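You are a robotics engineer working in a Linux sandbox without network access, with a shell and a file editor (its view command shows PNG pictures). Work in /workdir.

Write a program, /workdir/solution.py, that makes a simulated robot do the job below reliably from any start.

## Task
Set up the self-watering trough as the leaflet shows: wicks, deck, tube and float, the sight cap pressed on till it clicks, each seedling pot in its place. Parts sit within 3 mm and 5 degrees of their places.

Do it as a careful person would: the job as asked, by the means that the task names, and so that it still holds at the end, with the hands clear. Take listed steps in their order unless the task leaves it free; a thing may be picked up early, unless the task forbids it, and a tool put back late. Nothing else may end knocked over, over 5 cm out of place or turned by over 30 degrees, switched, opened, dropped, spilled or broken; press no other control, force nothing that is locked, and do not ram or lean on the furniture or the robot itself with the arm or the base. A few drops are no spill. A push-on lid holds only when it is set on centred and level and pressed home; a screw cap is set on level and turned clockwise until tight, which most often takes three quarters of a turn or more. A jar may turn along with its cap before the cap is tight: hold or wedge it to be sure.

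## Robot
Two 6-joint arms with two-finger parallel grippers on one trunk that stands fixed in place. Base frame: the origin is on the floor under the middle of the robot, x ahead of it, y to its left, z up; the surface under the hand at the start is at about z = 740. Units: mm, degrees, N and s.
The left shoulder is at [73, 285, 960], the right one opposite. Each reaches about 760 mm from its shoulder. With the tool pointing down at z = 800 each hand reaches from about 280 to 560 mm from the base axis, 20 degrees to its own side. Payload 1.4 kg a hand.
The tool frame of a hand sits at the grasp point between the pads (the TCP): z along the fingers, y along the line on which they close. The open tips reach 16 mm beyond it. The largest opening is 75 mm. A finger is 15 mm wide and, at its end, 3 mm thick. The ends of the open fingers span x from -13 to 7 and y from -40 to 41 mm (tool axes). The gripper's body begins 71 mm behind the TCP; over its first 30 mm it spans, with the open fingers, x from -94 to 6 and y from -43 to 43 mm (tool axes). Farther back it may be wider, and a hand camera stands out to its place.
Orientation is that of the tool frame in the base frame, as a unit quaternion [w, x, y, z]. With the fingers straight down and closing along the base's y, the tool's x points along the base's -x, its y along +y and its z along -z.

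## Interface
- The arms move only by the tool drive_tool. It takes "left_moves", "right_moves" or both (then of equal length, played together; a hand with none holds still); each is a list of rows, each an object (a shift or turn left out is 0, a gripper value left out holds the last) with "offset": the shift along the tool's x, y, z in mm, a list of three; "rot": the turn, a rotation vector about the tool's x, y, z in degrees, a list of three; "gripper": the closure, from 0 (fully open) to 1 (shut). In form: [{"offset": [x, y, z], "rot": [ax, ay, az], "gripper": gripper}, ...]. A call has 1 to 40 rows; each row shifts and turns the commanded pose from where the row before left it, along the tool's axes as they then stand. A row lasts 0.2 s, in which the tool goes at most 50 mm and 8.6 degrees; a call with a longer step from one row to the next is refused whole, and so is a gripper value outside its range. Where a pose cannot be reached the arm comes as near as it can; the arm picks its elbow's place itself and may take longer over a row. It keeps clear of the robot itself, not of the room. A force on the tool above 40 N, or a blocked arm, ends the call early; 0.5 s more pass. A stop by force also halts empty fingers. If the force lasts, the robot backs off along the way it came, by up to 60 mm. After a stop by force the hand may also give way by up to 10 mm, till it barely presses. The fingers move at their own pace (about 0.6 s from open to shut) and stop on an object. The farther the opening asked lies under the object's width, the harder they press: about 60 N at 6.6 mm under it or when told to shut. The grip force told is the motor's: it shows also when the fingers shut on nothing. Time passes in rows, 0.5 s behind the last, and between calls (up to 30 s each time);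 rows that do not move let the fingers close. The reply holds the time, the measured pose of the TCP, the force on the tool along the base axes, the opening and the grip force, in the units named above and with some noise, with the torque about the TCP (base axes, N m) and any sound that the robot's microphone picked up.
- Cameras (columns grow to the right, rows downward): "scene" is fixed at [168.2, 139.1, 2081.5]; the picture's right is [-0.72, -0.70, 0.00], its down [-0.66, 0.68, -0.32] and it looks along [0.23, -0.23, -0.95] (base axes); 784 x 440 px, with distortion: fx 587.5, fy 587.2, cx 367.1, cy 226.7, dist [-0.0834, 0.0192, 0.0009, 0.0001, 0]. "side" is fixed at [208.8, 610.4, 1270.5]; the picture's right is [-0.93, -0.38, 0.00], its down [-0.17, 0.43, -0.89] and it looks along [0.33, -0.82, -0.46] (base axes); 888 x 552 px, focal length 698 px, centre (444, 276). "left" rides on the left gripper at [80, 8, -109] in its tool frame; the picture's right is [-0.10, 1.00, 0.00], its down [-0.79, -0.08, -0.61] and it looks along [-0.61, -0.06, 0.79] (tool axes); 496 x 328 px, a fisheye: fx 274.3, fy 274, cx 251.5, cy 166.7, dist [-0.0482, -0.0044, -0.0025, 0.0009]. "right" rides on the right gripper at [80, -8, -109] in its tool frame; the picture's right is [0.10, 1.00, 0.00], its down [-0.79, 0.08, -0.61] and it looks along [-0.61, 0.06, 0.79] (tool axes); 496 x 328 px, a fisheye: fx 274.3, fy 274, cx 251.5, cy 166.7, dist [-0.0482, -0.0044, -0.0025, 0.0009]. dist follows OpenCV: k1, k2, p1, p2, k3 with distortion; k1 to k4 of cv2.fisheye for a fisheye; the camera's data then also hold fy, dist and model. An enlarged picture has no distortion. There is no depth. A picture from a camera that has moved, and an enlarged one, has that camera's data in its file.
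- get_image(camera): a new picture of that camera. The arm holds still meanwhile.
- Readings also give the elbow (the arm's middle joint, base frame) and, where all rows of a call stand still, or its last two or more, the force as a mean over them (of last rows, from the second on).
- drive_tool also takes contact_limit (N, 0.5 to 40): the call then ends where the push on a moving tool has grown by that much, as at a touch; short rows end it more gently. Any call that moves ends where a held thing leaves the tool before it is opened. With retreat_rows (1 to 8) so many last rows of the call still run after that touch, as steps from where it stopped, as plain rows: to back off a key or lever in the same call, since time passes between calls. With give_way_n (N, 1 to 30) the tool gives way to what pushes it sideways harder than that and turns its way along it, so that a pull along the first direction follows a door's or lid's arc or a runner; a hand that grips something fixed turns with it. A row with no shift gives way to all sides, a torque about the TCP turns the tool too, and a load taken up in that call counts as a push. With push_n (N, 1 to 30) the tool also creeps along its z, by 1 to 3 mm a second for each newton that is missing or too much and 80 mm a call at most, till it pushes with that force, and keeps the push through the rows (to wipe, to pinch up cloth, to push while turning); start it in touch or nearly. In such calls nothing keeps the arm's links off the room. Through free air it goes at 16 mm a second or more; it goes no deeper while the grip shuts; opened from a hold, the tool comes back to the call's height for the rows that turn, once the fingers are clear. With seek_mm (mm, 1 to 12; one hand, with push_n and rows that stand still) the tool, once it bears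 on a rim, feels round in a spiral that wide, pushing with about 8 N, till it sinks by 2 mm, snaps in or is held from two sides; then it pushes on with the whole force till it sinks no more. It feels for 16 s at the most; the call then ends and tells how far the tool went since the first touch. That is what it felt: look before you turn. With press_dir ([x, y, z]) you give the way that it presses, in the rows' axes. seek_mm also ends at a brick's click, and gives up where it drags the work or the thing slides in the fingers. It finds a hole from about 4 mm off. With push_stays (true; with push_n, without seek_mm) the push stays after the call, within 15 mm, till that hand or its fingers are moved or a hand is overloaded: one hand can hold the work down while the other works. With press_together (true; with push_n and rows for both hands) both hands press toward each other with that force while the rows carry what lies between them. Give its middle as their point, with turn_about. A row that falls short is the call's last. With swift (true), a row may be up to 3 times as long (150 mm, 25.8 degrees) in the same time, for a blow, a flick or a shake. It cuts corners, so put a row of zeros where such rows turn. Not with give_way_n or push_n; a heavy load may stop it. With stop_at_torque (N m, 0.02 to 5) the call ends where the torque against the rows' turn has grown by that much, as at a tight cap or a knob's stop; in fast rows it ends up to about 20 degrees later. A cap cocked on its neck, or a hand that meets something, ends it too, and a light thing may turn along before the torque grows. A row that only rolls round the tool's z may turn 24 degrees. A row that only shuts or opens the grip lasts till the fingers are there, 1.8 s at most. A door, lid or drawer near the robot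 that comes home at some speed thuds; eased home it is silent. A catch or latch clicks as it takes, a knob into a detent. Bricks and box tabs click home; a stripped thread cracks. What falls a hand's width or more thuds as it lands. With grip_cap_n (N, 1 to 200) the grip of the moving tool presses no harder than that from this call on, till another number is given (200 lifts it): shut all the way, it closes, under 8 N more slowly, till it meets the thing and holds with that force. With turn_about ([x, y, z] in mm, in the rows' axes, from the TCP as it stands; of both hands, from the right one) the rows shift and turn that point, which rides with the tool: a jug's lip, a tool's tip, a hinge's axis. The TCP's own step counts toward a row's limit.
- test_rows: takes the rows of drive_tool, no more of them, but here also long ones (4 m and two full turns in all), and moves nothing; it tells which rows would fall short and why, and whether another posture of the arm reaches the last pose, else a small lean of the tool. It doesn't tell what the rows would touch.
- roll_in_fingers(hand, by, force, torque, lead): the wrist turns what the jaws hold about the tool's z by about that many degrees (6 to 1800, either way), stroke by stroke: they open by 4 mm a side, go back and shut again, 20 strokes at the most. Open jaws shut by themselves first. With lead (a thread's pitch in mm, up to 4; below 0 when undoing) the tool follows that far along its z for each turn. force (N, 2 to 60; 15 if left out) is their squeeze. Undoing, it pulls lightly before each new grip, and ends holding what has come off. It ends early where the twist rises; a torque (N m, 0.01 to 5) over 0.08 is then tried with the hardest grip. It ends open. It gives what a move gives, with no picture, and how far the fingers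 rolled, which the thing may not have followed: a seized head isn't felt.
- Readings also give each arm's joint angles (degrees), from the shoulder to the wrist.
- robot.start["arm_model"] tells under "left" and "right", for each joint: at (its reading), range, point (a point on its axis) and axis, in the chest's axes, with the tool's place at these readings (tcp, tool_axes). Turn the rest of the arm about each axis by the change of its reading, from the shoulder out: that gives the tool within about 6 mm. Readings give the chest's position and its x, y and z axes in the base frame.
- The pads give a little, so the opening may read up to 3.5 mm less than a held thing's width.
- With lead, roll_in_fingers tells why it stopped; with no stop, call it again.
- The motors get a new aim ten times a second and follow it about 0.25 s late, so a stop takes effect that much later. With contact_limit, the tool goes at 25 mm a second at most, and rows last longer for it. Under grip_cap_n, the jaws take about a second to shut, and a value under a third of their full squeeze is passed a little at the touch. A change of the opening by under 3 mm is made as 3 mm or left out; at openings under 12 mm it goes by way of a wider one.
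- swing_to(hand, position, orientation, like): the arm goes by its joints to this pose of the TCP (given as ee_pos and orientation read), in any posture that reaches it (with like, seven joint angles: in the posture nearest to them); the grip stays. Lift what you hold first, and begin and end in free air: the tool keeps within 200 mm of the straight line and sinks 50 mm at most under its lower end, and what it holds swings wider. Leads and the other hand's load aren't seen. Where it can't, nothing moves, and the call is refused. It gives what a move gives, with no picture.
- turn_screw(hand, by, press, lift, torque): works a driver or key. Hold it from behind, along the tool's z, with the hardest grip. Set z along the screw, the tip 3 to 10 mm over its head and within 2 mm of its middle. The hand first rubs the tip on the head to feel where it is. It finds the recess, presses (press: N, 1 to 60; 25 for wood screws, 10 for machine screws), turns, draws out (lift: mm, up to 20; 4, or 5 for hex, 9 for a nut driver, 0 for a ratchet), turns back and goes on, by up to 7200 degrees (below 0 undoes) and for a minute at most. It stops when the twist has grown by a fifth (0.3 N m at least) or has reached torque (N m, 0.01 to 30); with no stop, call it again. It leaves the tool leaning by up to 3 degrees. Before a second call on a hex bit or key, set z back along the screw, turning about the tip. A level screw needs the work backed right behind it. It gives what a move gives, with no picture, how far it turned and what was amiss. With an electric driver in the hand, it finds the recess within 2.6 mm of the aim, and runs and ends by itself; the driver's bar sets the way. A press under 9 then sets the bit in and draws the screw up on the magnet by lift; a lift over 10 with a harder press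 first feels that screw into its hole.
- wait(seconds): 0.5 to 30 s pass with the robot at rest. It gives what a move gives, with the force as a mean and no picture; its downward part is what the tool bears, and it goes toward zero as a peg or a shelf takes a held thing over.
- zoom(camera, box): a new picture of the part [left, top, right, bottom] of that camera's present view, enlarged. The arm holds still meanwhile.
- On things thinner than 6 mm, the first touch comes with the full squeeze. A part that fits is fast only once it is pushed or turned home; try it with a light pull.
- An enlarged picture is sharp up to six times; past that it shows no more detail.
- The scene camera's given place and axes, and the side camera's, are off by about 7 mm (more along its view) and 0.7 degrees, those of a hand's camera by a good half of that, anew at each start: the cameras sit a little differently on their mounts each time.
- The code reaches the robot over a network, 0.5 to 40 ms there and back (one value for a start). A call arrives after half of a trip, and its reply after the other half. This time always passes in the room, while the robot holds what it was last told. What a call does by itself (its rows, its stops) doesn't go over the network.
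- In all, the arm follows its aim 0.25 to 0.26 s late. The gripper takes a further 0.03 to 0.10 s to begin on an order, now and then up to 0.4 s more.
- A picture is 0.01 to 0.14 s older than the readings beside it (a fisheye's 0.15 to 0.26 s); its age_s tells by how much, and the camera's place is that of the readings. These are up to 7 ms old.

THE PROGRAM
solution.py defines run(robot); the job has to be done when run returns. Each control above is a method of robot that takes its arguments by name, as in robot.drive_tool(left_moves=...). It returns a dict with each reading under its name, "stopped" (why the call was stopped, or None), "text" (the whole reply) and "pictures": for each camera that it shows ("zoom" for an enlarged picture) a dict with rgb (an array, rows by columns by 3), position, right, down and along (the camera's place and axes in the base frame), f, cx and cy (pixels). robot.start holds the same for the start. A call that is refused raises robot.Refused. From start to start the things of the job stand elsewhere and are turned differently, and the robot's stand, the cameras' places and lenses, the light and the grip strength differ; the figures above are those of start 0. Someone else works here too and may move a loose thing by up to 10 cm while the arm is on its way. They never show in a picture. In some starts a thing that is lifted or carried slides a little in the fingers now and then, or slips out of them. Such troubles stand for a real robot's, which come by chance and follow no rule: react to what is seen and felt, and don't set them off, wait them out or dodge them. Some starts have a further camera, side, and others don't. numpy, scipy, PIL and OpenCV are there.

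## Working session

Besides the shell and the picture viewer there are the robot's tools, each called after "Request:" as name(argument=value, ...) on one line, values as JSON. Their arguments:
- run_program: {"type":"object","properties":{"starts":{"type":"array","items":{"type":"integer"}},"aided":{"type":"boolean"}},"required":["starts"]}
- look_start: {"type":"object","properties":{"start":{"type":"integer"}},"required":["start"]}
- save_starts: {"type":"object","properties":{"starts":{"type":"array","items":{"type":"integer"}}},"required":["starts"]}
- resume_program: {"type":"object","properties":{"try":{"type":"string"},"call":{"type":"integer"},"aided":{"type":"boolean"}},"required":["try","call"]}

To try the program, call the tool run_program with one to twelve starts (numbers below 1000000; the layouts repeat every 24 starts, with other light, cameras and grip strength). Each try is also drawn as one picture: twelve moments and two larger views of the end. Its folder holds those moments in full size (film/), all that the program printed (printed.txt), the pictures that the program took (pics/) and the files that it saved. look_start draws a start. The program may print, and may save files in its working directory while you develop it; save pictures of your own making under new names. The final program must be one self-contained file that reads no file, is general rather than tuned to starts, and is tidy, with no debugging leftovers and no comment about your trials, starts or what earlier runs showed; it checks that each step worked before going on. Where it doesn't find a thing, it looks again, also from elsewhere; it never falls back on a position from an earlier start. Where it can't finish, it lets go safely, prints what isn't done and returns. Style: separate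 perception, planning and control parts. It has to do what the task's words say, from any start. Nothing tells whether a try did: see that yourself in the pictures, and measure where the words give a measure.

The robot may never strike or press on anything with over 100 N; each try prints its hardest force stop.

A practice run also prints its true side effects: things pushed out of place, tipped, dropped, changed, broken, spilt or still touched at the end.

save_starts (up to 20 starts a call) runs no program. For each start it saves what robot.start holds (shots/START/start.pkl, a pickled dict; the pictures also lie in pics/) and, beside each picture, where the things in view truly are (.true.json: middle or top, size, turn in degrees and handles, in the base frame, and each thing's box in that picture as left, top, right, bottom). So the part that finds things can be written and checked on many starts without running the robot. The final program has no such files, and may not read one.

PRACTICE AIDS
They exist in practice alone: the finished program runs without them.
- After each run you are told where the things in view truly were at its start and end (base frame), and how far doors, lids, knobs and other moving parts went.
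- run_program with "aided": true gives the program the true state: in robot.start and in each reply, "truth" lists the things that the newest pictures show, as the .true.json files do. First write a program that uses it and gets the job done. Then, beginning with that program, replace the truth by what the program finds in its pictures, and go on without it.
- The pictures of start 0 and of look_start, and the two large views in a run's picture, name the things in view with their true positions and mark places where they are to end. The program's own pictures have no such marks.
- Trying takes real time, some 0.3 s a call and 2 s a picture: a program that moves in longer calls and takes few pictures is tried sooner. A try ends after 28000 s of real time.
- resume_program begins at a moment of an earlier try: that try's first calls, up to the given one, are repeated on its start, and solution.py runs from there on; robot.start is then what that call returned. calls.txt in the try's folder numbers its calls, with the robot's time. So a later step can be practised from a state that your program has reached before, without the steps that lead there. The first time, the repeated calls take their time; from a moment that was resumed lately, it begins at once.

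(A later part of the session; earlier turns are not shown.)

View /workdir/v/a.png

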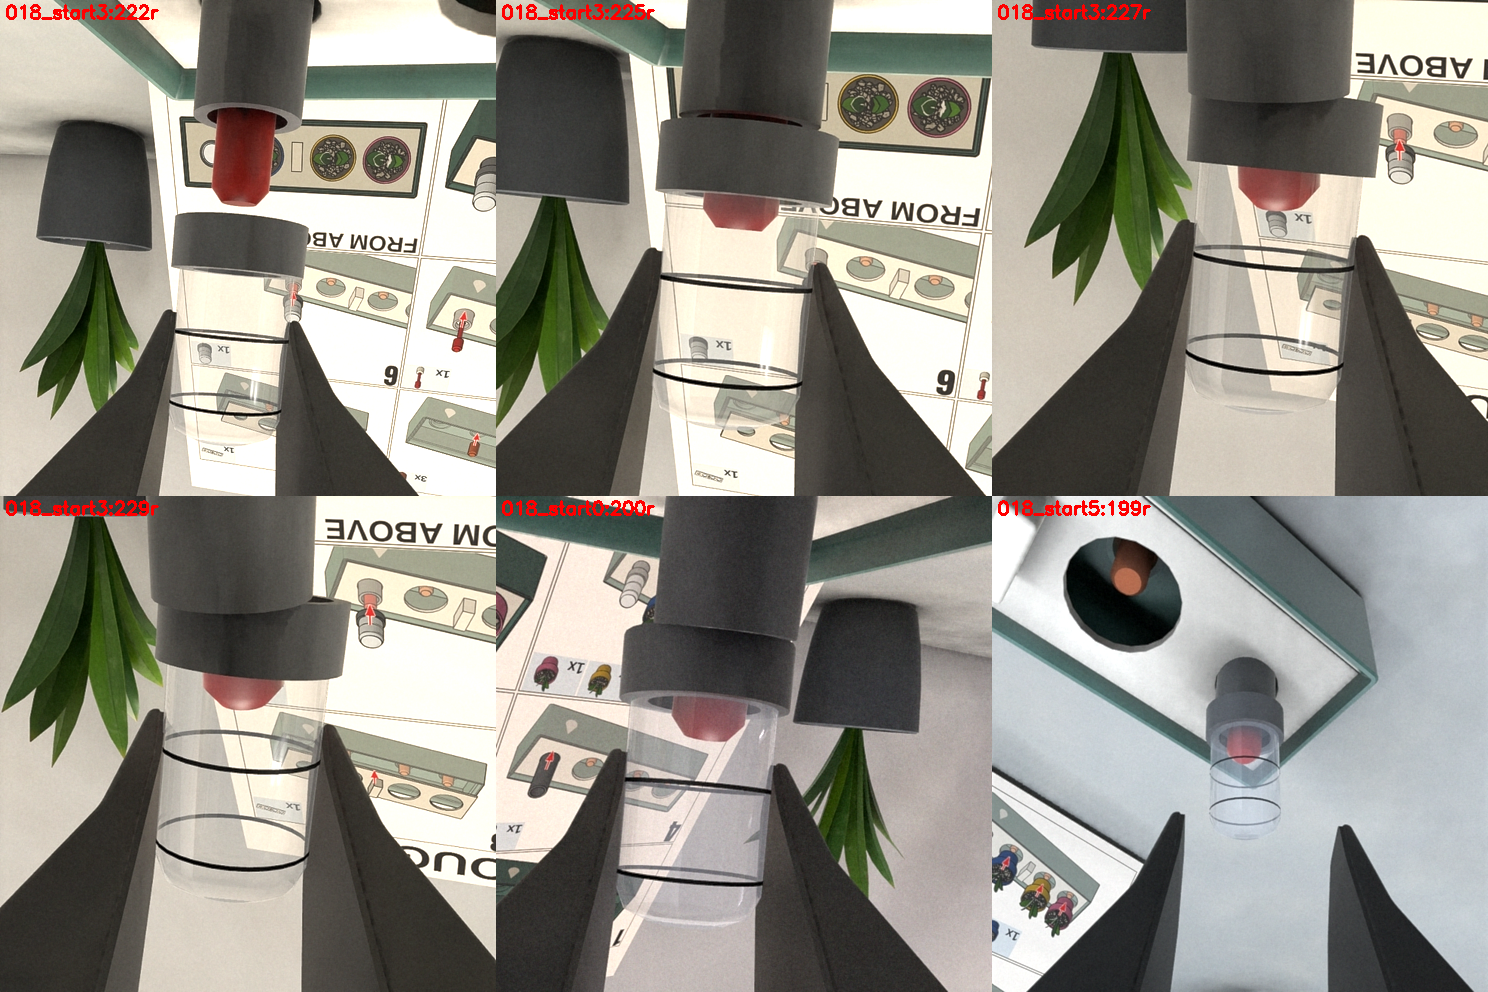

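```bash
cd /workdir/dev; grep -n "sight cap" ../runs/018_start*/out.txt | grep "loose True" | cut -c1-120 | head -30; cat > t11.py <<'E'
from vm import *
best=[]
for run in ('018_start0','018_start3','018_start5','018_start6','016'):
    for m in meas(run):
        if m['kind']=='sight cap' and m['fit'] is not None:
            T=m['fit']; c=-(unit(T[:3,3])@T[:3,2])*-1
            best.append((c*m['f']/T[2,3],c,run,m))
best.sort(key=lambda b:-b[0]); ims=[]
for s,c,run,m in best[:6]:
    v=getview(run,m['call']); p=v.project(m['fit'][:3,3]); r=22*m['f']/m['fit'][2,3]
    M=np.array([[250/r,0,250-p[0]*250/r],[0,250/r,250-p[1]*250/r]]); im=cv2.warpAffine(v.rgb[:,:,::-1],M,(500,500),flags=cv2.INTER_CUBIC)
    im=(255*(im/255.)**0.5).astype(np.uint8); ims.append(im); print(run,m['call'],c)
grid(ims,3)
E
OMP_NUM_THREADS=1 python3 t11.py
```

```text
../runs/018_start0/out.txt:13:  m7 c19 sight cap/loose True n84 found 0.95 score 0.68 sur 3 d [-1.9  -0.8   2.17] lean 1
../runs/018_start0/out.txt:141:  m53 c121 sight cap/loose True n149 found 0.81 score 0.51 sur 0 d [-0.39  0.27  0.24] le
../runs/018_start0/out.txt:205:  m77 c164 sight cap/loose True n151 found 0.83 score 0.56 sur 1 d [-2.41 -1.7   0.01] le
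../runs/018_start0/out.txt:209:  m79 c166 sight cap/loose True n149 found 0.91 score 0.64 sur 1 d [-1.95  0.37 -0.73] le
../runs/018_start0/out.txt:212:  m80 c170 sight cap/loose True n147 found 0.88 score 0.62 sur 0 d [-1.3  -0.63 -0.  ] le
../runs/018_start0/out.txt:226:  m82 c181 sight cap/loose True n118 found 0.87 score 0.56 sur 3 d [0.6  1.86 2.97] lean 
../runs/018_start0/out.txt:229:  m84 c183 sight cap/loose True n115 found 0.95 score 0.67 sur 0 d [-1.15  0.35  0.27] le
../runs/018_start0/out.txt:232:  m85 c186 sight cap/loose True n115 found 0.97 score 0.69 sur 1 d [-0.58 -0.38 -0.74] le
../runs/018_start3/out.txt:6:  m3 c21 sight cap/loose True n137 found 0.93 score 0.56 sur 3 d [-0.4  -1.15  2.39] lean 1
../runs/018_start3/out.txt:16:  m10 c23 sight cap/loose True n149 found 0.74 score 0.48 sur 1 d [-0.81  0.2  -0.39] lean
../runs/018_start3/out.txt:49:  m22 c46 sight cap/loose True n112 found 0.81 score 0.52 sur 1 d [-0.23 -0.83  0.36] lean
../runs/018_start3/out.txt:82:  m35 c68 sight cap/loose True n149 found 0.81 score 0.55 sur 1 d [ 0.83 -0.44 -0.12] lean
../runs/018_start3/out.txt:200:  m76 c168 sight cap/loose True n143 found 0.81 score 0.49 sur 1 d [-0.89  1.04 -0.21] le
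../runs/018_start3/out.txt:229:  m86 c191 sight cap/loose True n149 found 0.73 score 0.50 sur 1 d [-0.76  1.6  -0.01] le
../runs/018_start3/out.txt:233:  m89 c193 sight cap/loose True n147 found 0.80 score 0.58 sur 1 d [-2.1   0.14 -0.43] le
../runs/018_start3/out.txt:236:  m90 c197 sight cap/loose True n145 found 0.81 score 0.61 sur 0 d [0.54 0.06 0.18] lean 
../runs/018_start3/out.txt:250:  m92 c209 sight cap/loose True n116 found 0.89 score 0.60 sur 5 d [ 3.65 -0.01  3.62] le
../runs/018_start3/out.txt:254:  m94 c211 sight cap/loose True n117 found 0.93 score 0.67 sur 1 d [0.1  0.11 1.23] lean 
../runs/018_start3/out.txt:257:  m95 c214 sight cap/loose True n117 found 0.95 score 0.70 sur 0 d [0.12 0.26 0.74] lean 
../runs/018_start5/out.txt:199:  m72 c169 sight cap/loose True n117 found 0.87 score 0.53 sur 3 d [ 1.38 -1.73  3.42] le
../runs/018_start5/out.txt:204:  m76 c171 sight cap/loose True n117 found 0.91 score 0.64 sur 0 d [-0.09  0.53  0.15] le
../runs/018_start5/out.txt:207:  m77 c174 sight cap/loose True n133 found 0.89 score 0.63 sur 3 d [-0.8   0.56  0.86] le
../runs/018_start6/out.txt:73:  m28 c60 sight cap/loose True n90 found 0.77 score 0.50 sur 1 d [-0.49 -0.7   0.83] lean 
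../runs/018_start6/out.txt:153:  m52 c123 sight cap/loose True n147 found 0.82 score 0.47 sur 1 d [ 0.21  0.3  -0.75] le
../runs/018_start6/out.txt:238:  m87 c186 sight cap/loose True n149 found 0.82 score 0.51 sur 0 d [-0.52 -0.83  0.86] le
../runs/018_start6/out.txt:243:  m90 c188 sight cap/loose True n147 found 0.83 score 0.59 sur 2 d [-1.71 -0.59  1.07] le
../runs/018_start6/out.txt:246:  m91 c193 sight cap/loose True n145 found 0.86 score 0.61 sur 1 d [-0.48 -1.1   0.87] le
../runs/018_start6/out.txt:260:  m93 c206 sight cap/loose True n116 found 0.88 score 0.55 sur 21 d [-16.55   0.17   3.19
../runs/018_start6/out.txt:266:  m97 c208 sight cap/loose True n117 found 0.92 score 0.67 sur 3 d [-2.77 -0.62  0.21] le
../runs/018_start6/out.txt:269:  m98 c213 sight cap/loose True n117 found 0.93 score 0.67 sur 1 d [-1.59  0.3   1.34] leTraceback (most recent call last):
  File "/workdir/dev/t11.py", line 4, in <module>
    for m in meas(run):
             ~~~~^^^^^
  File "/workdir/dev/vm.py", line 14, in meas
    def meas(run): return stream(rundir(run)+'/meas.pkl')
                          ~~~~~~^^^^^^^^^^^^^^^^^^^^^^^^^
  File "/workdir/dev/vm.py", line 3, in stream
    f=open(p,'rb'); L=[]
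FileNotFoundError: [Errno 2] No such file or directory: '/workdir/runs/016_start3/meas.pkl'
```

```bash
cd /workdir/dev; sed -i "s/,'016')/)/" t11.py; OMP_NUM_THREADS=1 python3 t11.py; ls ../runs/016_start3
```

```text
018_start3 197 0.6508145151395284
018_start6 193 0.6494227551780873
018_start6 200 0.6459815733437635
018_start3 201 0.6462718626562997
018_start6 188 0.5615522430140717
018_start3 193 0.5570987662952306
calls.txt
data.pkl
film
film.png
pics
printed.txt
solution.py
```

View /workdir/v/a.png

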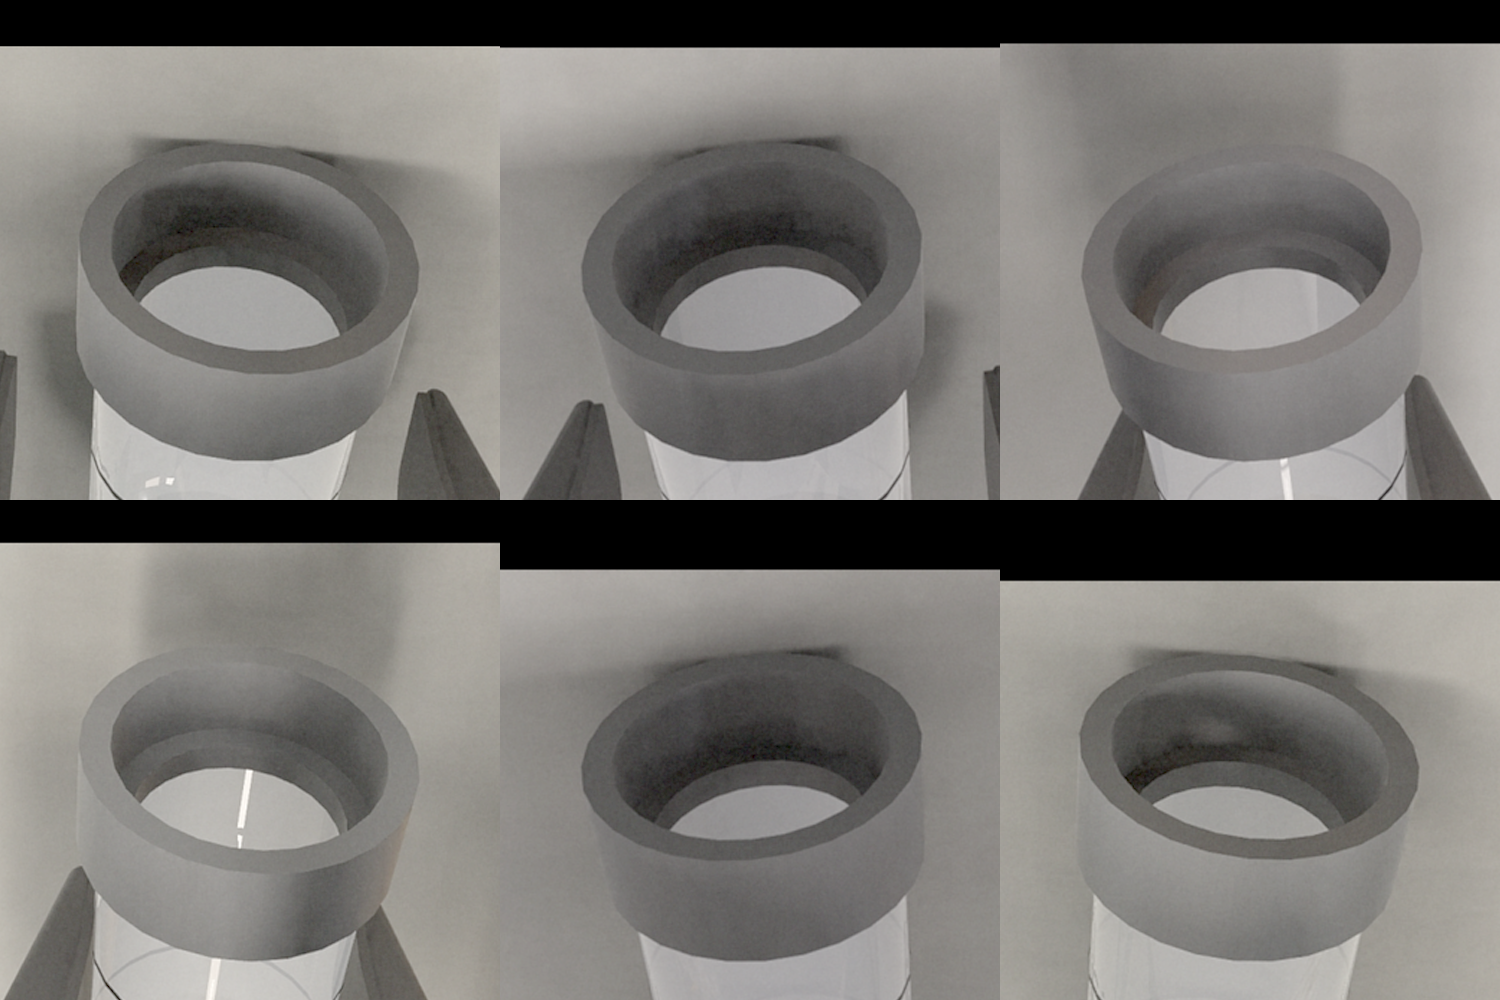

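```bash
cd /workdir/dev; cat > t12.py <<'E'
from vm import *
st=pickle.load(open('/workdir/shots/3/start.pkl','rb'))
arms={s:Arm(st['arm_model'][s],np.array(st['chest position'])) for s in('left','right')}
X=[];Y=[]
for run in ('017','018_start3','018_start6'):
    for r in stream(rundir(run)+'/drive.pkl'):
        a=arms[r['side']]; q=a.solve(r['told'])[0]; qa=a.solve(r['aim'])[0]
        if np.abs(qa-q).max()<1e-6 or np.abs(qa-q).max()>8: continue
        R=r['told'][:3,:3]; W=np.r_[R.T@r['force'],1000*R.T@np.array(r['torque'])]
        tau=a.jacobian(q).T@W/DEG/1000
        X.append(tau); Y.append(q-qa)
        if np.linalg.norm(r['force'])>5.5: print(run,r['call'],'F',r['force'],'tau',tau,'e',q-qa)
X=np.array(X);Y=np.array(Y)
for j in range(6):
    A=np.c_[X[:,j],np.ones(len(X))]; c=np.linalg.lstsq(A,Y[:,j],rcond=None)[0]; print(j+1,'deg/Nm',c,'res',(Y[:,j]-A@c).std(),'tau sd',X[:,j].std(),'corr',np.corrcoef(X[:,j],Y[:,j])[0,1], 'rev',1/np.polyfit(Y[:,j],X[:,j],1)[0])
E
OMP_NUM_THREADS=1 python3 t12.py
```

```text
017 296 F [-5.5 -0.8 -0.2] tau [-0.28  0.65  1.65  1.37  0.12  0.1 ] e [ 0.03 -0.35  0.1   0.58  0.49 -0.27]
017 299 F [-0.1 -0.2 10.3] tau [-0.07 -4.72 -2.75 -0.19  0.04 -0.04] e [-0.19 -1.61 -2.3   3.76 -0.03 -0.01]
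017 302 F [-4.4 -0.3  7.5] tau [-0.03 -2.97 -0.81  0.75  0.    0.07] e [ 0.   -2.92  0.16  2.05  0.75  0.03]
017 305 F [-4.7 -1.9  6.2] tau [-0.83 -2.31 -0.32  0.86  0.31  0.02] e [-0.25 -2.45 -0.37  4.22  1.54 -0.34]
017 306 F [-4.  -0.4  6.8] tau [-0.12 -2.74 -0.79  0.57 -0.09  0.14] e [-0.11 -2.4  -0.88  3.11 -0.1   0.13]
017 307 F [-5.5  0.2  7. ] tau [ 0.26 -2.73 -0.44  0.85 -0.3   0.19] e [ 0.07 -2.26 -0.81  1.5  -1.65  0.48]
017 309 F [-3.6 -0.2  7.2] tau [-0.03 -2.81 -0.97  0.31 -0.26  0.18] e [ 0.08 -2.12 -0.83  2.02 -0.72  0.28]
017 310 F [-3.4 -0.1  7.8] tau [-0.03 -3.18 -1.3   0.15 -0.28  0.19] e [ 0.12 -2.41 -0.77  1.47 -0.39  0.76]
017 311 F [-2.6  0.2  7.1] tau [ 0.13 -2.92 -1.31  0.05 -0.36  0.19] e [ 0.02 -2.15 -1.    1.29 -0.44  0.76]
017 313 F [-3.6 -0.7  6.7] tau [-0.3  -2.61 -0.88  0.21 -0.18  0.17] e [-0.17 -2.35 -0.84  2.47 -0.97  0.69]
017 314 F [-5.6 -0.6  9. ] tau [-0.18 -3.5  -1.    0.36 -0.37  0.24] e [-0.22 -2.89 -0.53  2.39 -1.62  1.01]
017 315 F [-6.2 -0.3  8.4] tau [ 0.02 -3.16 -0.6   0.56 -0.46  0.25] e [-0.22 -2.74 -0.66  2.54 -1.79  0.98]
017 317 F [-3.3  0.   6.2] tau [ 0.05 -2.41 -0.81  0.13 -0.3   0.2 ] e [ 0.03 -2.24 -0.84  2.48 -1.09  0.89]
017 318 F [-4.5 -1.   7.6] tau [-0.42 -2.96 -0.92  0.19 -0.25  0.2 ] e [ 0.02 -2.38 -0.61  2.09 -1.57  0.84]
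017 320 F [-4.1  0.3  8.8] tau [ 0.17 -3.57 -1.42 -0.12 -0.55  0.3 ] e [ 0.02 -2.74 -1.09  0.16 -2.47  1.25]
017 323 F [-1.4  0.7  5.8] tau [ 0.46 -2.61 -1.49 -0.44 -0.5   0.05] e [ 0.36 -2.32 -0.91 -3.26 -2.95  0.2 ]
017 356 F [-5.8  1.1  8. ] tau [ 0.58 -3.03 -0.68  0.05  0.03 -0.01] e [ 0.11 -2.83 -0.51  0.64  0.55 -0.23]
017 359 F [ 1.5 -1.6  9.5] tau [-0.76 -4.61 -3.51 -1.3   0.34 -0.15] e [-0.22  0.09 -1.06 -4.35  0.77 -0.65]
017 366 F [ 5.  -0.7  8.5] tau [-0.36 -4.34 -3.92 -1.44  0.13 -0.02] e [ 0.04 -1.92  0.32  1.1  -0.67 -0.25]
017 368 F [ 5.2 -1.5  5.4] tau [-0.84 -3.21 -3.31 -1.51  0.34 -0.01] e [ 0.1  -1.04  1.02 -1.11 -0.79  0.4 ]
017 390 F [-1.1  0.   5.8] tau [-0.02 -2.55 -1.28  0.18  0.01  0.03] e [ 0.41  0.78 -1.78  3.43 -0.75 -0.23]
018_start3 20 F [4.9 2.1 1.6] tau [ 0.36 -0.98 -1.56 -1.18 -0.16  0.09] e [ 0.06 -0.56  0.72 -0.67 -0.21 -0.03]
018_start3 89 F [-5.3 -1.9 -1.3] tau [ 0.21  0.75  1.32  1.29 -0.05 -0.  ] e [ 0.02 -0.3   1.03 -0.54  0.13  0.07]
018_start3 115 F [5.2 3.7 0.5] tau [-0.73 -1.22 -1.79 -1.47  0.2  -0.16] e [-0.02 -0.18  0.   -0.19  0.32 -0.09]
018_start3 265 F [-5.7 -1.5 -1. ] tau [ 0.13  0.86  1.6   1.41 -0.04  0.18] e [ 0.3   2.45 -0.91  0.95 -0.35 -0.41]
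018_start3 286 F [-6.1 -1.2 -0.8] tau [ 0.64  1.03  1.71  1.48 -0.22  0.25] e [ 0.23  2.07 -0.24  0.71 -0.45 -0.34]
018_start3 291 F [-5.8 -2.6 -1.3] tau [-0.05  1.1   1.69  1.55  0.02  0.19] e [ 0.31  1.65 -0.07  0.48 -0.63 -0.51]
018_start6 47 F [-6.7  2.4 -0.4] tau [ 0.75  1.01  1.8   1.51 -0.23  0.16] e [ 0.14 -0.61  0.9  -0.56  0.25  0.05]
018_start6 74 F [ 6.6 -2.3 -0.6] tau [-0.41 -0.68 -1.53 -1.28  0.18 -0.09] e [ 0.31  0.31  0.49 -0.12  0.05  0.02]
018_start6 80 F [ 5.8 -1.5  0.9] tau [ 0.01 -0.85 -1.57 -1.45  0.02 -0.04] e [-0.32  0.18  0.28 -0.26 -0.43 -0.2 ]
018_start6 112 F [-6.5  0.8 -0.9] tau [ 0.07  1.26  1.79  1.49 -0.02  0.08] e [ 0.08 -0.06  0.44  0.3   0.34  0.1 ]
018_start6 117 F [-5.4  1.2 -0.5] tau [ 0.4   1.01  1.52  1.27 -0.17  0.11] e [-0.03 -0.19  0.02  0.78  0.33  0.1 ]
018_start6 145 F [-5.6 -1.  -0.3] tau [-0.36  0.7   1.53  1.27  0.05 -0.03] e [ 0.07 -0.49  0.85 -0.56 -0.17 -0.1 ]
018_start6 173 F [6.4 0.4 1.1] tau [ 0.05 -0.94 -1.77 -1.5  -0.04 -0.03] e [-0.08  0.    0.84 -0.49 -0.03 -0.15]
018_start6 283 F [-4.9  3.  -0.8] tau [ 1.11  1.04  1.45  1.15 -0.39  0.16] e [-0.04  0.7  -0.85  0.95  0.13 -0.19]
018_start6 289 F [-5.7  2.5  0. ] tau [ 0.62  0.69  1.37  1.13 -0.31  0.18] e [-0.19  0.59 -0.17  0.42  0.   -0.06]
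018_start6 313 F [-5.5  0.5 -1.5] tau [ 0.19  1.5   1.89  1.35 -0.02  0.04] e [-0.05  0.51 -0.45  0.74 -0.36 -0.13]
1 deg/Nm [-0.01  0.12] res 0.32961770970742943 tau sd 0.26372760215305435 corr -0.004600385791171443 rev -271.6847699776887
2 deg/Nm [0.53 0.23] res 1.0392637784353733 tau sd 0.8025369494633101 corr 0.37576178234791885 rev 3.718787390169193
3 deg/Nm [ 0.29 -0.15] res 0.9038354181318335 tau sd 0.6775970283566909 corr 0.21166141928305737 rev 6.448060872749757
4 deg/Nm [0.17 0.69] res 1.4029179329115418 tau sd 0.44299148362866336 corr 0.05215227501645383 rev 60.807205624803075
5 deg/Nm [ 1.1  -0.24] res 0.7319704278089717 tau sd 0.11466953088811291 corr 0.16937891779612688 rev 38.239045325822154
6 deg/Nm [ 1.61 -0.08] res 0.3182481380106784 tau sd 0.056906035697932705 corr 0.2769019203874372 rev 21.018619952559916
```

```bash
cd /workdir; cat > dev/e_stiff.py <<'E'
import pickle
def run(robot):
    B=Belief(); h=Hand(robot,'right',B); L=[]
    def rec(tag): L.append(dict(tag=tag,aim=h.aim,told=h.tool.told,F=h.force,T=np.array(h.reply['right_torque']),stopped=h.reply['stopped'],text=h.reply['text']))
    h.close(60)
    for tilt,xy in ((15,(430,20)),(-10,(430,20)),(40,(450,30)),(60,(470,30))):
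        R=tool_rotation(35,tilt); T=frame(R,(*xy,740+16+45))
        h.follow([h.arm.solve(shifted(T,90*UP))[0]]); h.settle(T,1,3)
        for i in range(14):
            h.go(shifted(T,-4*(i+1)*UP),touching=True)
            if h.pose[2,3]-(T[2,3]-4*(i+1))>3.5: break
        base=h.aim; rec((tilt,'touch'))
        for d in ((0,0,-6),(0,0,-12),(0,0,-20),(0,0,-28),(6,4,-20),(-6,-4,-20),(-4,6,-20),(4,-6,-20),(0,0,-20),(0,0,-8),(0,0,0)):
            ok=h.send([shifted(base,d)]*4); rec((tilt,d))
            if not ok: break
        h.send([shifted(base,12*UP)]*3); rec((tilt,'free'))
        h.go(shifted(T,90*UP))
    pickle.dump(L,open('data.pkl','wb'))
E
python3 dev/build.py dev/e_stiff.py
```

```text
(no output)
```

Request:
run_program(starts=[3], aided=true)

```text
start 3: the program ran to its end; ended at 74 s after 65 calls; force stops 0; side effects: none; picture: runs/019_start3/film.png
truly, at the start (base frame, mm): watering trough middle [536.0, -190.0, 771.0], turned -88.0 degrees; clay wick middle [386.0, -249.0, 758.0], turned -36.0 degrees; clay wick middle [439.0, -251.0, 758.0], turned -81.0 degrees; clay wick middle [422.0, -218.0, 758.0], turned -65.0 degrees; pot deck middle [559.0, 136.0, 754.0], turned 141.0 degrees; level tube middle [266.0, -261.0, 775.0], turned 39.0 degrees; level float middle [334.0, -137.0, 789.0], turned -82.0 degrees; pink seedling pot middle [502.0, -426.0, 787.0], turned -95.0 degrees; yellow seedling pot middle [419.0, -472.0, 787.0], turned 170.0 degrees; blue seedling pot middle [388.0, -312.0, 787.0], turned -120.0 degrees; sight cap middle [419.0, -150.0, 755.0], turned 22.0 degrees; parts block middle [329.0, -94.0, 748.0], turned -82.0 degrees; filter screen middle [438.0, -565.0, 757.0], turned -90.0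 degrees; valve wheel middle [348.0, -615.0, 753.0], turned -90.0 degrees; filter bowl middle [533.0, -580.0, 767.0], turned -90.0 degrees
truly, at the end (base frame, mm): watering trough middle [536.0, -190.0, 771.0], turned -88.0 degrees; clay wick middle [386.0, -249.0, 758.0], turned -36.0 degrees; clay wick middle [439.0, -251.0, 758.0], turned -81.0 degrees; clay wick middle [422.0, -218.0, 758.0], turned -65.0 degrees; pot deck middle [559.0, 136.0, 754.0], turned 141.0 degrees; level tube middle [266.0, -261.0, 775.0], turned 39.0 degrees; level float middle [334.0, -137.0, 789.0], turned -82.0 degrees; pink seedling pot middle [502.0, -426.0, 787.0], turned -95.0 degrees; yellow seedling pot middle [419.0, -472.0, 787.0], turned 170.0 degrees; blue seedling pot middle [388.0, -312.0, 787.0], turned -120.0 degrees; sight cap middle [419.0, -150.0, 755.0], turned 22.0 degrees; parts block middle [329.0, -94.0, 748.0], turned -82.0 degrees; trough leaflet middle [802.0, -178.0, 873.0], turned -92.0 degrees
```

```bash
cd /workdir/dev; cat > t13.py <<'E'
from vm import *
st=pickle.load(open('/workdir/shots/3/start.pkl','rb'))
a=Arm(st['arm_model']['right'],np.array(st['chest position']))
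L=pickle.load(open('/workdir/runs/019_start3/data.pkl','rb'))
for r in L:
    q=a.solve(r['told'])[0]; qa=a.solve(r['aim'])[0]; R=r['told'][:3,:3]
    tau=a.jacobian(q).T@np.r_[R.T@r['F'],1000*R.T@r['T']]/DEG/1000
    if r['tag'][1]=='touch': t0=r['told']
    print(r['tag'],'moved',(r['told']-t0)[:3,3].round(1),'F',r['F'],'tau',tau,'e',q-qa,r['stopped'] or '')
E
OMP_NUM_THREADS=1 python3 t13.py
```

```text
(15, 'touch') moved [0. 0. 0.] F [-1.9 -0.4  0.5] tau [ 0.29 -0.09  0.37  0.49 -0.13  0.03] e [0. 0. 0. 0. 0. 0.] 
(15, (0, 0, -6)) moved [ 0.6  0.3 -4.9] F [1.2 0.  0.7] tau [-0.26 -0.32 -0.42 -0.24  0.08 -0.04] e [ 0.02 -0.07 -0.14 -0.01  0.08  0.01] 
(15, (0, 0, -12)) moved [ 1.1  0.4 -9.5] F [-0.6  0.4  0.2] tau [ 0.3  -0.06  0.03  0.08 -0.08  0.01] e [-0.04 -0.15 -0.32  0.11  0.01  0.07] 
(15, (0, 0, -20)) moved [  0.9   0.7 -17.8] F [1.  0.  0.7] tau [-0.22 -0.33 -0.39 -0.2   0.08 -0.04] e [-0.   -0.02 -0.46  0.23 -0.03 -0.  ] 
(15, (0, 0, -28)) moved [  0.8   0.8 -24.9] F [-0.2  0.   0.1] tau [ 0.07 -0.01  0.04  0.06 -0.02 -0.02] e [ 0.03 -0.21 -0.36  0.2   0.01 -0.  ] 
(15, (6, 4, -20)) moved [  6.1   3.9 -19.2] F [-0.9 -0.5 -1.1] tau [ 0.05  0.49  0.52  0.22 -0.01 -0.02] e [-0.03 -0.3   0.33 -0.28 -0.04 -0.03] 
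(15, (-6, -4, -20)) moved [ -3.7  -2.2 -24. ] F [0.6 1.  0.1] tau [ 0.23 -0.12 -0.32 -0.27 -0.09  0.02] e [ 0.04  1.5  -1.53  0.64  0.03  0.04] 
(15, (-4, 6, -20)) moved [ -3.8  -2.2 -24. ] F [1.3 1.2 0.2] tau [ 0.15 -0.15 -0.48 -0.38 -0.04 -0.  ] e [-0.89 -0.34  1.46 -0.53 -0.14 -0.87] 
(15, (4, -6, -20)) moved [  3.7 -13.6 -23.2] F [ 1.   0.3 -1. ] tau [-0.11  0.37 -0.01 -0.23  0.03 -0.01] e [-0.68 -0.47  1.5  -0.57  0.19 -0.81] 
(15, (0, 0, -20)) moved [  1.5 -10.2 -23.5] F [1.3 0.8 0.1] tau [ 0.04 -0.09 -0.4  -0.33 -0.01 -0.03] e [-1.13 -0.48  1.59 -0.69 -0.01 -1.24] 
(15, (0, 0, -8)) moved [ -0.4 -10.1 -13.9] F [-0.2  1.4 -0.7] tau [ 0.55  0.27  0.04 -0.12 -0.22  0.07] e [-0.95 -0.76  2.56 -1.24  0.09 -1.18] 
(15, (0, 0, 0)) moved [ 0.7 -9.9 -5.1] F [-0.6 -0.5 -1.4] tau [-0.04  0.61  0.55  0.19 -0.   -0.01] e [-1.05 -0.58  2.11 -1.   -0.04 -1.26] 
(15, 'free') moved [ 0.5 -9.3  7.6] F [-0.5  0.1  0.1] tau [ 0.19 -0.04  0.05  0.08 -0.07 -0.02] e [-0.94 -0.75  2.22 -1.05  0.   -1.27] 
(-10, 'touch') moved [0. 0. 0.] F [-1.1 -0.4 -0.4] tau [ 0.11  0.22  0.4   0.3  -0.08  0.01] e [0. 0. 0. 0. 0. 0.] 
(-10, (0, 0, -6)) moved [ 0.   0.1 -0.1] F [-0.1  0.2 -0.4] tau [ 0.11  0.2   0.13  0.03 -0.05  0.  ] e [ 0.02 -0.04 -1.28  1.32  0.    0.02] 
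(-10, (0, 0, -12)) moved [ 0.7  0.8 -7. ] F [0.3 0.3 0. ] tau [ 0.05 -0.02 -0.11 -0.1  -0.04  0.  ] e [ 0.03  0.31 -1.64  1.44 -0.04 -0.08] 
(-10, (0, 0, -20)) moved [  0.6   0.8 -14.3] F [ 0.2 -0.1  0.8] tau [-0.09 -0.32 -0.22 -0.01  0.01  0.01] e [ 0.04  0.25 -1.71  1.58 -0.04 -0.07] 
(-10, (0, 0, -28)) moved [  0.6   0.6 -22.4] F [0.2 0.7 0.2] tau [ 0.21 -0.09 -0.17 -0.1  -0.09  0.02] e [ 0.01  0.17 -1.56  1.5  -0.05 -0.09] 
(-10, (6, 4, -20)) moved [  5.4   4.1 -17.5] F [-0.9 -0.6 -0.4] tau [-0.03  0.23  0.39  0.27 -0.01  0.02] e [ 0.07  0.12 -0.76  0.9   0.04 -0.04] 
(-10, (-6, -4, -20)) moved [ -2.7  -1.1 -21.3] F [1.1 0.6 0.2] tau [-0.05 -0.15 -0.38 -0.3  -0.01  0.02] e [ 0.06  2.25 -3.38  2.18 -0.12 -0.14] 
(-10, (-4, 6, -20)) moved [ -2.6  -1.4 -21.6] F [1.8 1.  0. ] tau [-0.06 -0.08 -0.51 -0.46  0.01  0.  ] e [-0.93  0.43 -0.35  0.95 -0.32 -1.11] 
(-10, (4, -6, -20)) moved [  4.4 -13.  -20.7] F [ 1.   1.4 -0.1] tau [ 0.25 -0.02 -0.37 -0.35 -0.09  0.08] e [-0.66  0.19 -0.16  0.9   0.16 -0.89] 
(-10, (0, 0, -20)) moved [  2.   -8.5 -20.6] F [ 1.2  0.7 -0.5] tau [-0.02  0.09 -0.28 -0.38 -0.02  0.02] e [-0.97  0.28 -0.33  0.94 -0.03 -1.29] 
(-10, (0, 0, -8)) moved [ 1.9 -7.7 -9.4] F [-0.5 -0.2 -1. ] tau [ 0.04  0.44  0.39  0.13 -0.02  0.  ] e [-0.86  0.37 -0.29  0.81 -0.02 -1.3 ] 
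(-10, (0, 0, 0)) moved [ 1.9 -8.  -1.9] F [ 0.6 -0.2 -1.1] tau [-0.19  0.43  0.17 -0.11  0.09 -0.04] e [-0.9   0.33 -0.12  0.68 -0.03 -1.33] 
(-10, 'free') moved [ 2.  -8.1 10.1] F [ 0.3  0.  -0.5] tau [-0.04  0.18  0.04 -0.08  0.02 -0.04] e [-0.92  0.34 -0.15  0.69 -0.03 -1.35] 
(40, 'touch') moved [0. 0. 0.] F [0.5 0.1 0.4] tau [-0.05 -0.18 -0.17 -0.09  0.05 -0.05] e [0. 0. 0. 0. 0. 0.] 
(40, (0, 0, -6)) moved [-0.6  0.5 -8.2] F [1.4 0.5 0.4] tau [-0.17 -0.21 -0.37 -0.31  0.02 -0.  ] e [ 0.1   0.22  0.12 -0.09  0.04  0.1 ] 
(40, (0, 0, -12)) moved [-0.8  0.6 -9.5] F [1.5 1.  0.5] tau [-0.03 -0.26 -0.46 -0.38  0.01  0.03] e [ 0.11  0.58 -1.59  1.37  0.01  0.11] 
(40, (0, 0, -20)) moved [ -1.    0.6 -18.6] F [0.1 0.8 1.1] tau [ 0.32 -0.46 -0.32 -0.05 -0.09 -0.02] e [ 0.11  0.77 -1.65  1.46 -0.07  0.  ] 
(40, (0, 0, -28)) moved [ -1.2   0.2 -27.9] F [ 2.   0.4 -0.3] tau [-0.35  0.   -0.37 -0.47  0.13 -0.03] e [ 0.1   0.76 -1.31  1.28  0.01  0.1 ] 
(40, (6, 4, -20)) moved [  5.9   5.5 -13.1] F [-1.  -0.7 -0.6] tau [ 0.    0.31  0.38  0.26  0.03 -0.02] e [ 0.15 -0.44 -0.84  0.66 -0.02  0.14] 
(40, (-6, -4, -20)) moved [ -4.1  -1.4 -21.2] F [3.3 2.7 0.2] tau [ 0.19 -0.32 -0.99 -0.99 -0.07  0.01] e [ 0.13  2.23 -3.62  2.22 -0.03  0.03] 
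(40, (-4, 6, -20)) moved [ -4.2  -1.6 -21.5] F [1.7 1.1 0.2] tau [-0.01 -0.22 -0.53 -0.5   0.   -0.01] e [-0.75 -0.38  1.13  0.07 -0.09 -0.74] 
(40, (4, -6, -20)) moved [  3.2 -12.6 -19.3] F [1.  1.5 0.1] tau [ 0.31 -0.18 -0.44 -0.43 -0.08  0.05] e [-0.61 -0.59  0.97  0.23  0.01 -0.46] 
(40, (0, 0, -20)) moved [  0.7  -9.6 -19. ] F [2.2 0.5 0.4] tau [-0.35 -0.26 -0.55 -0.47  0.12 -0.02] e [-1.   -0.73  1.17  0.16 -0.02 -0.86] 
(40, (0, 0, -8)) moved [ 1.3 -9.3 -6.4] F [-0.2  0.3 -1. ] tau [ 0.15  0.42  0.22 -0.03 -0.06  0.03] e [-1.01 -1.09  1.63 -0.3  -0.03 -0.87] 
(40, (0, 0, 0)) moved [ 0.9 -8.1  4.4] F [-0.7 -0.6 -1.5] tau [-0.03  0.67  0.52  0.18  0.03 -0.03] e [-0.86 -1.47  1.65 -0.3  -0.03 -0.86] 
(40, 'free') moved [ 1.6 -7.6 17.7] F [4.4 1.6 1.6] tau [-0.42 -0.73 -1.17 -1.01  0.19 -0.09] e [-0.86 -1.52  1.43 -0.29 -0.07 -0.86] 
(60, 'touch') moved [0. 0. 0.] F [2.3 1.4 0.4] tau [-0.06 -0.25 -0.67 -0.66  0.04  0.02] e [0. 0. 0. 0. 0. 0.] 
(60, (0, 0, -6)) moved [-0.5  0.2 -2.7] F [ 1.6 -0.9  0.4] tau [-0.76 -0.17 -0.25 -0.18  0.26 -0.04] e [ 0.06 -0.15 -0.49  0.53  0.04  0.06] 
(60, (0, 0, -12)) moved [-0.7 -0.2 -9.8] F [2.1 1.5 0.7] tau [ 0.02 -0.37 -0.72 -0.6   0.02  0.03] e [ 0.02 -0.03 -0.45  0.59 -0.03  0.02] 
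(60, (0, 0, -20)) moved [ -0.9  -0.3 -15.4] F [1.8 1.5 1. ] tau [ 0.07 -0.49 -0.75 -0.53 -0.02  0.06] e [ 0.03 -0.21 -0.7   0.9   0.    0.03] 
(60, (0, 0, -28)) moved [ -1.   -0.3 -15.3] F [ 1.6  0.7 -0.1] tau [-0.15 -0.   -0.34 -0.39  0.06  0.01] e [ 0.03 -0.18 -2.59  2.76  0.    0.03] 
(60, (6, 4, -20)) moved [ 5.6  4.3 -1.3] F [-1.5 -0.2  0.4] tau [ 0.31 -0.16  0.17  0.31 -0.11  0.02] e [ 0.1  -1.13 -2.3   2.28  0.14  0.08] 
(60, (-6, -4, -20)) moved [-0.2  0.4 -9. ] F [0.9 1.1 0.5] tau [ 0.16 -0.24 -0.4  -0.31 -0.07  0.05] e [ 0.09  2.68 -7.13  4.6   0.09  0.08] 
(60, (-4, 6, -20)) moved [-0.2  0.4 -9.1] F [ 1.4  0.7 -0.2] tau [-0.1   0.05 -0.28 -0.36  0.02  0.02] e [-0.79  0.47 -3.28  2.95 -0.05 -0.9 ] 
(60, (4, -6, -20)) moved [ 6.1 -9.6 -8.5] F [-0.5 -0.3 -0.2] tau [-0.05  0.12  0.19  0.15  0.02  0.05] e [-0.46  0.24 -3.03  2.83  0.02 -0.68] 
(60, (0, 0, -20)) moved [ 4.6 -6.7 -8. ] F [-0.1 -0.7  0.1] tau [-0.22 -0.01  0.09  0.13  0.09 -0.04] e [-0.97  0.21 -3.1   2.78 -0.13 -1.18] 
(60, (0, 0, -8)) moved [ 4.5 -6.6  5.8] F [ 0.1 -1.1  0.3] tau [-0.45 -0.15 -0.    0.09  0.17 -0.03] e [-0.95 -0.06 -3.06  2.63 -0.14 -1.2 ] 
(60, (0, 0, 0)) moved [ 4.4 -5.9 15.1] F [0.1 0.  1.1] tau [-0.01 -0.5  -0.31 -0.04  0.05 -0.02] e [-0.87 -0.24 -3.07  2.46 -0.15 -1.23] 
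(60, 'free') moved [ 3.4 -5.9 29.3] F [-1.6 -1.3 -0.3] tau [-0.06  0.13  0.45  0.51  0.03 -0.06] e [-0.78 -0.38 -3.36  2.68 -0.07 -1.15] 
```

```bash
cd /workdir; sed -i "s/    h.close(60)/    l=Hand(robot,'left',B); l.follow([l.parked]); h.close(60)/; s/('touch'))/('touch'))/" dev/e_stiff.py; python3 dev/build.py dev/e_stiff.py
```

```text
(no output)
```

Request:
run_program(starts=[3], aided=true)

```text
start 3: the program ran to its end; ended at 152 s after 107 calls; force stops 0; side effects: none; picture: runs/020_start3/film.png
truly, at the start (base frame, mm): watering trough middle [536.0, -190.0, 771.0], turned -88.0 degrees; clay wick middle [386.0, -249.0, 758.0], turned -36.0 degrees; clay wick middle [439.0, -251.0, 758.0], turned -81.0 degrees; clay wick middle [422.0, -218.0, 758.0], turned -65.0 degrees; pot deck middle [559.0, 136.0, 754.0], turned 141.0 degrees; level tube middle [266.0, -261.0, 775.0], turned 39.0 degrees; level float middle [334.0, -137.0, 789.0], turned -82.0 degrees; pink seedling pot middle [502.0, -426.0, 787.0], turned -95.0 degrees; yellow seedling pot middle [419.0, -472.0, 787.0], turned 170.0 degrees; blue seedling pot middle [388.0, -312.0, 787.0], turned -120.0 degrees; sight cap middle [419.0, -150.0, 755.0], turned 22.0 degrees; parts block middle [329.0, -94.0, 748.0], turned -82.0 degrees; filter screen middle [438.0, -565.0, 757.0], turned -90.0 degrees; valve wheel middle [348.0, -615.0, 753.0], turned -90.0 degrees; filter bowl middle [533.0, -580.0, 767.0], turned -90.0 degrees
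truly, at the end (base frame, mm): watering trough middle [536.0, -190.0, 771.0], turned -88.0 degrees; clay wick middle [386.0, -249.0, 758.0], turned -36.0 degrees; clay wick middle [439.0, -251.0, 758.0], turned -81.0 degrees; clay wick middle [422.0, -218.0, 758.0], turned -65.0 degrees; pot deck middle [505.0, 95.0, 754.0], turned 141.0 degrees; level tube middle [266.0, -261.0, 775.0], turned 39.0 degrees; level float middle [345.0, -128.0, 789.0], turned -83.0 degrees; pink seedling pot middle [502.0, -426.0, 787.0], turned -95.0 degrees; yellow seedling pot middle [419.0, -472.0, 787.0], turned 170.0 degrees; blue seedling pot middle [388.0, -312.0, 787.0], turned -120.0 degrees; sight cap middle [419.0, -150.0, 755.0], turned 22.0 degrees; parts block middle [340.0, -85.0, 748.0], turned -82.0 degrees; address label middle [463.0, 390.0, 815.0], turned -90.0 degrees; label feeder middle [489.0, 390.0, 777.0], turned -90.0 degrees; plant carton back bottom flap middle [332.0, 620.0, 751.0], turned to 0.0 degrees (shut 90.0, open 0.0); plant carton right bottom flap middle [336.0, 585.0, 744.0], turned to -0.0 degrees (shut 90.0, open 0.0)
truly, parts that move: plant carton back bottom flap turns from 90 (shut) to 0 (open) degrees: 0 at the start, 0 to 0 on the way, 0 at the end; plant carton right bottom flap turns from 90 (shut) to 0 (open) degrees: -0 at the start, -0 to -0 on the way, -0 at the end; plant carton back wall turns from 90 (shut) to 0 (open) degrees: 178 at the start, 178 to 178 on the way, 178 at the end
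```

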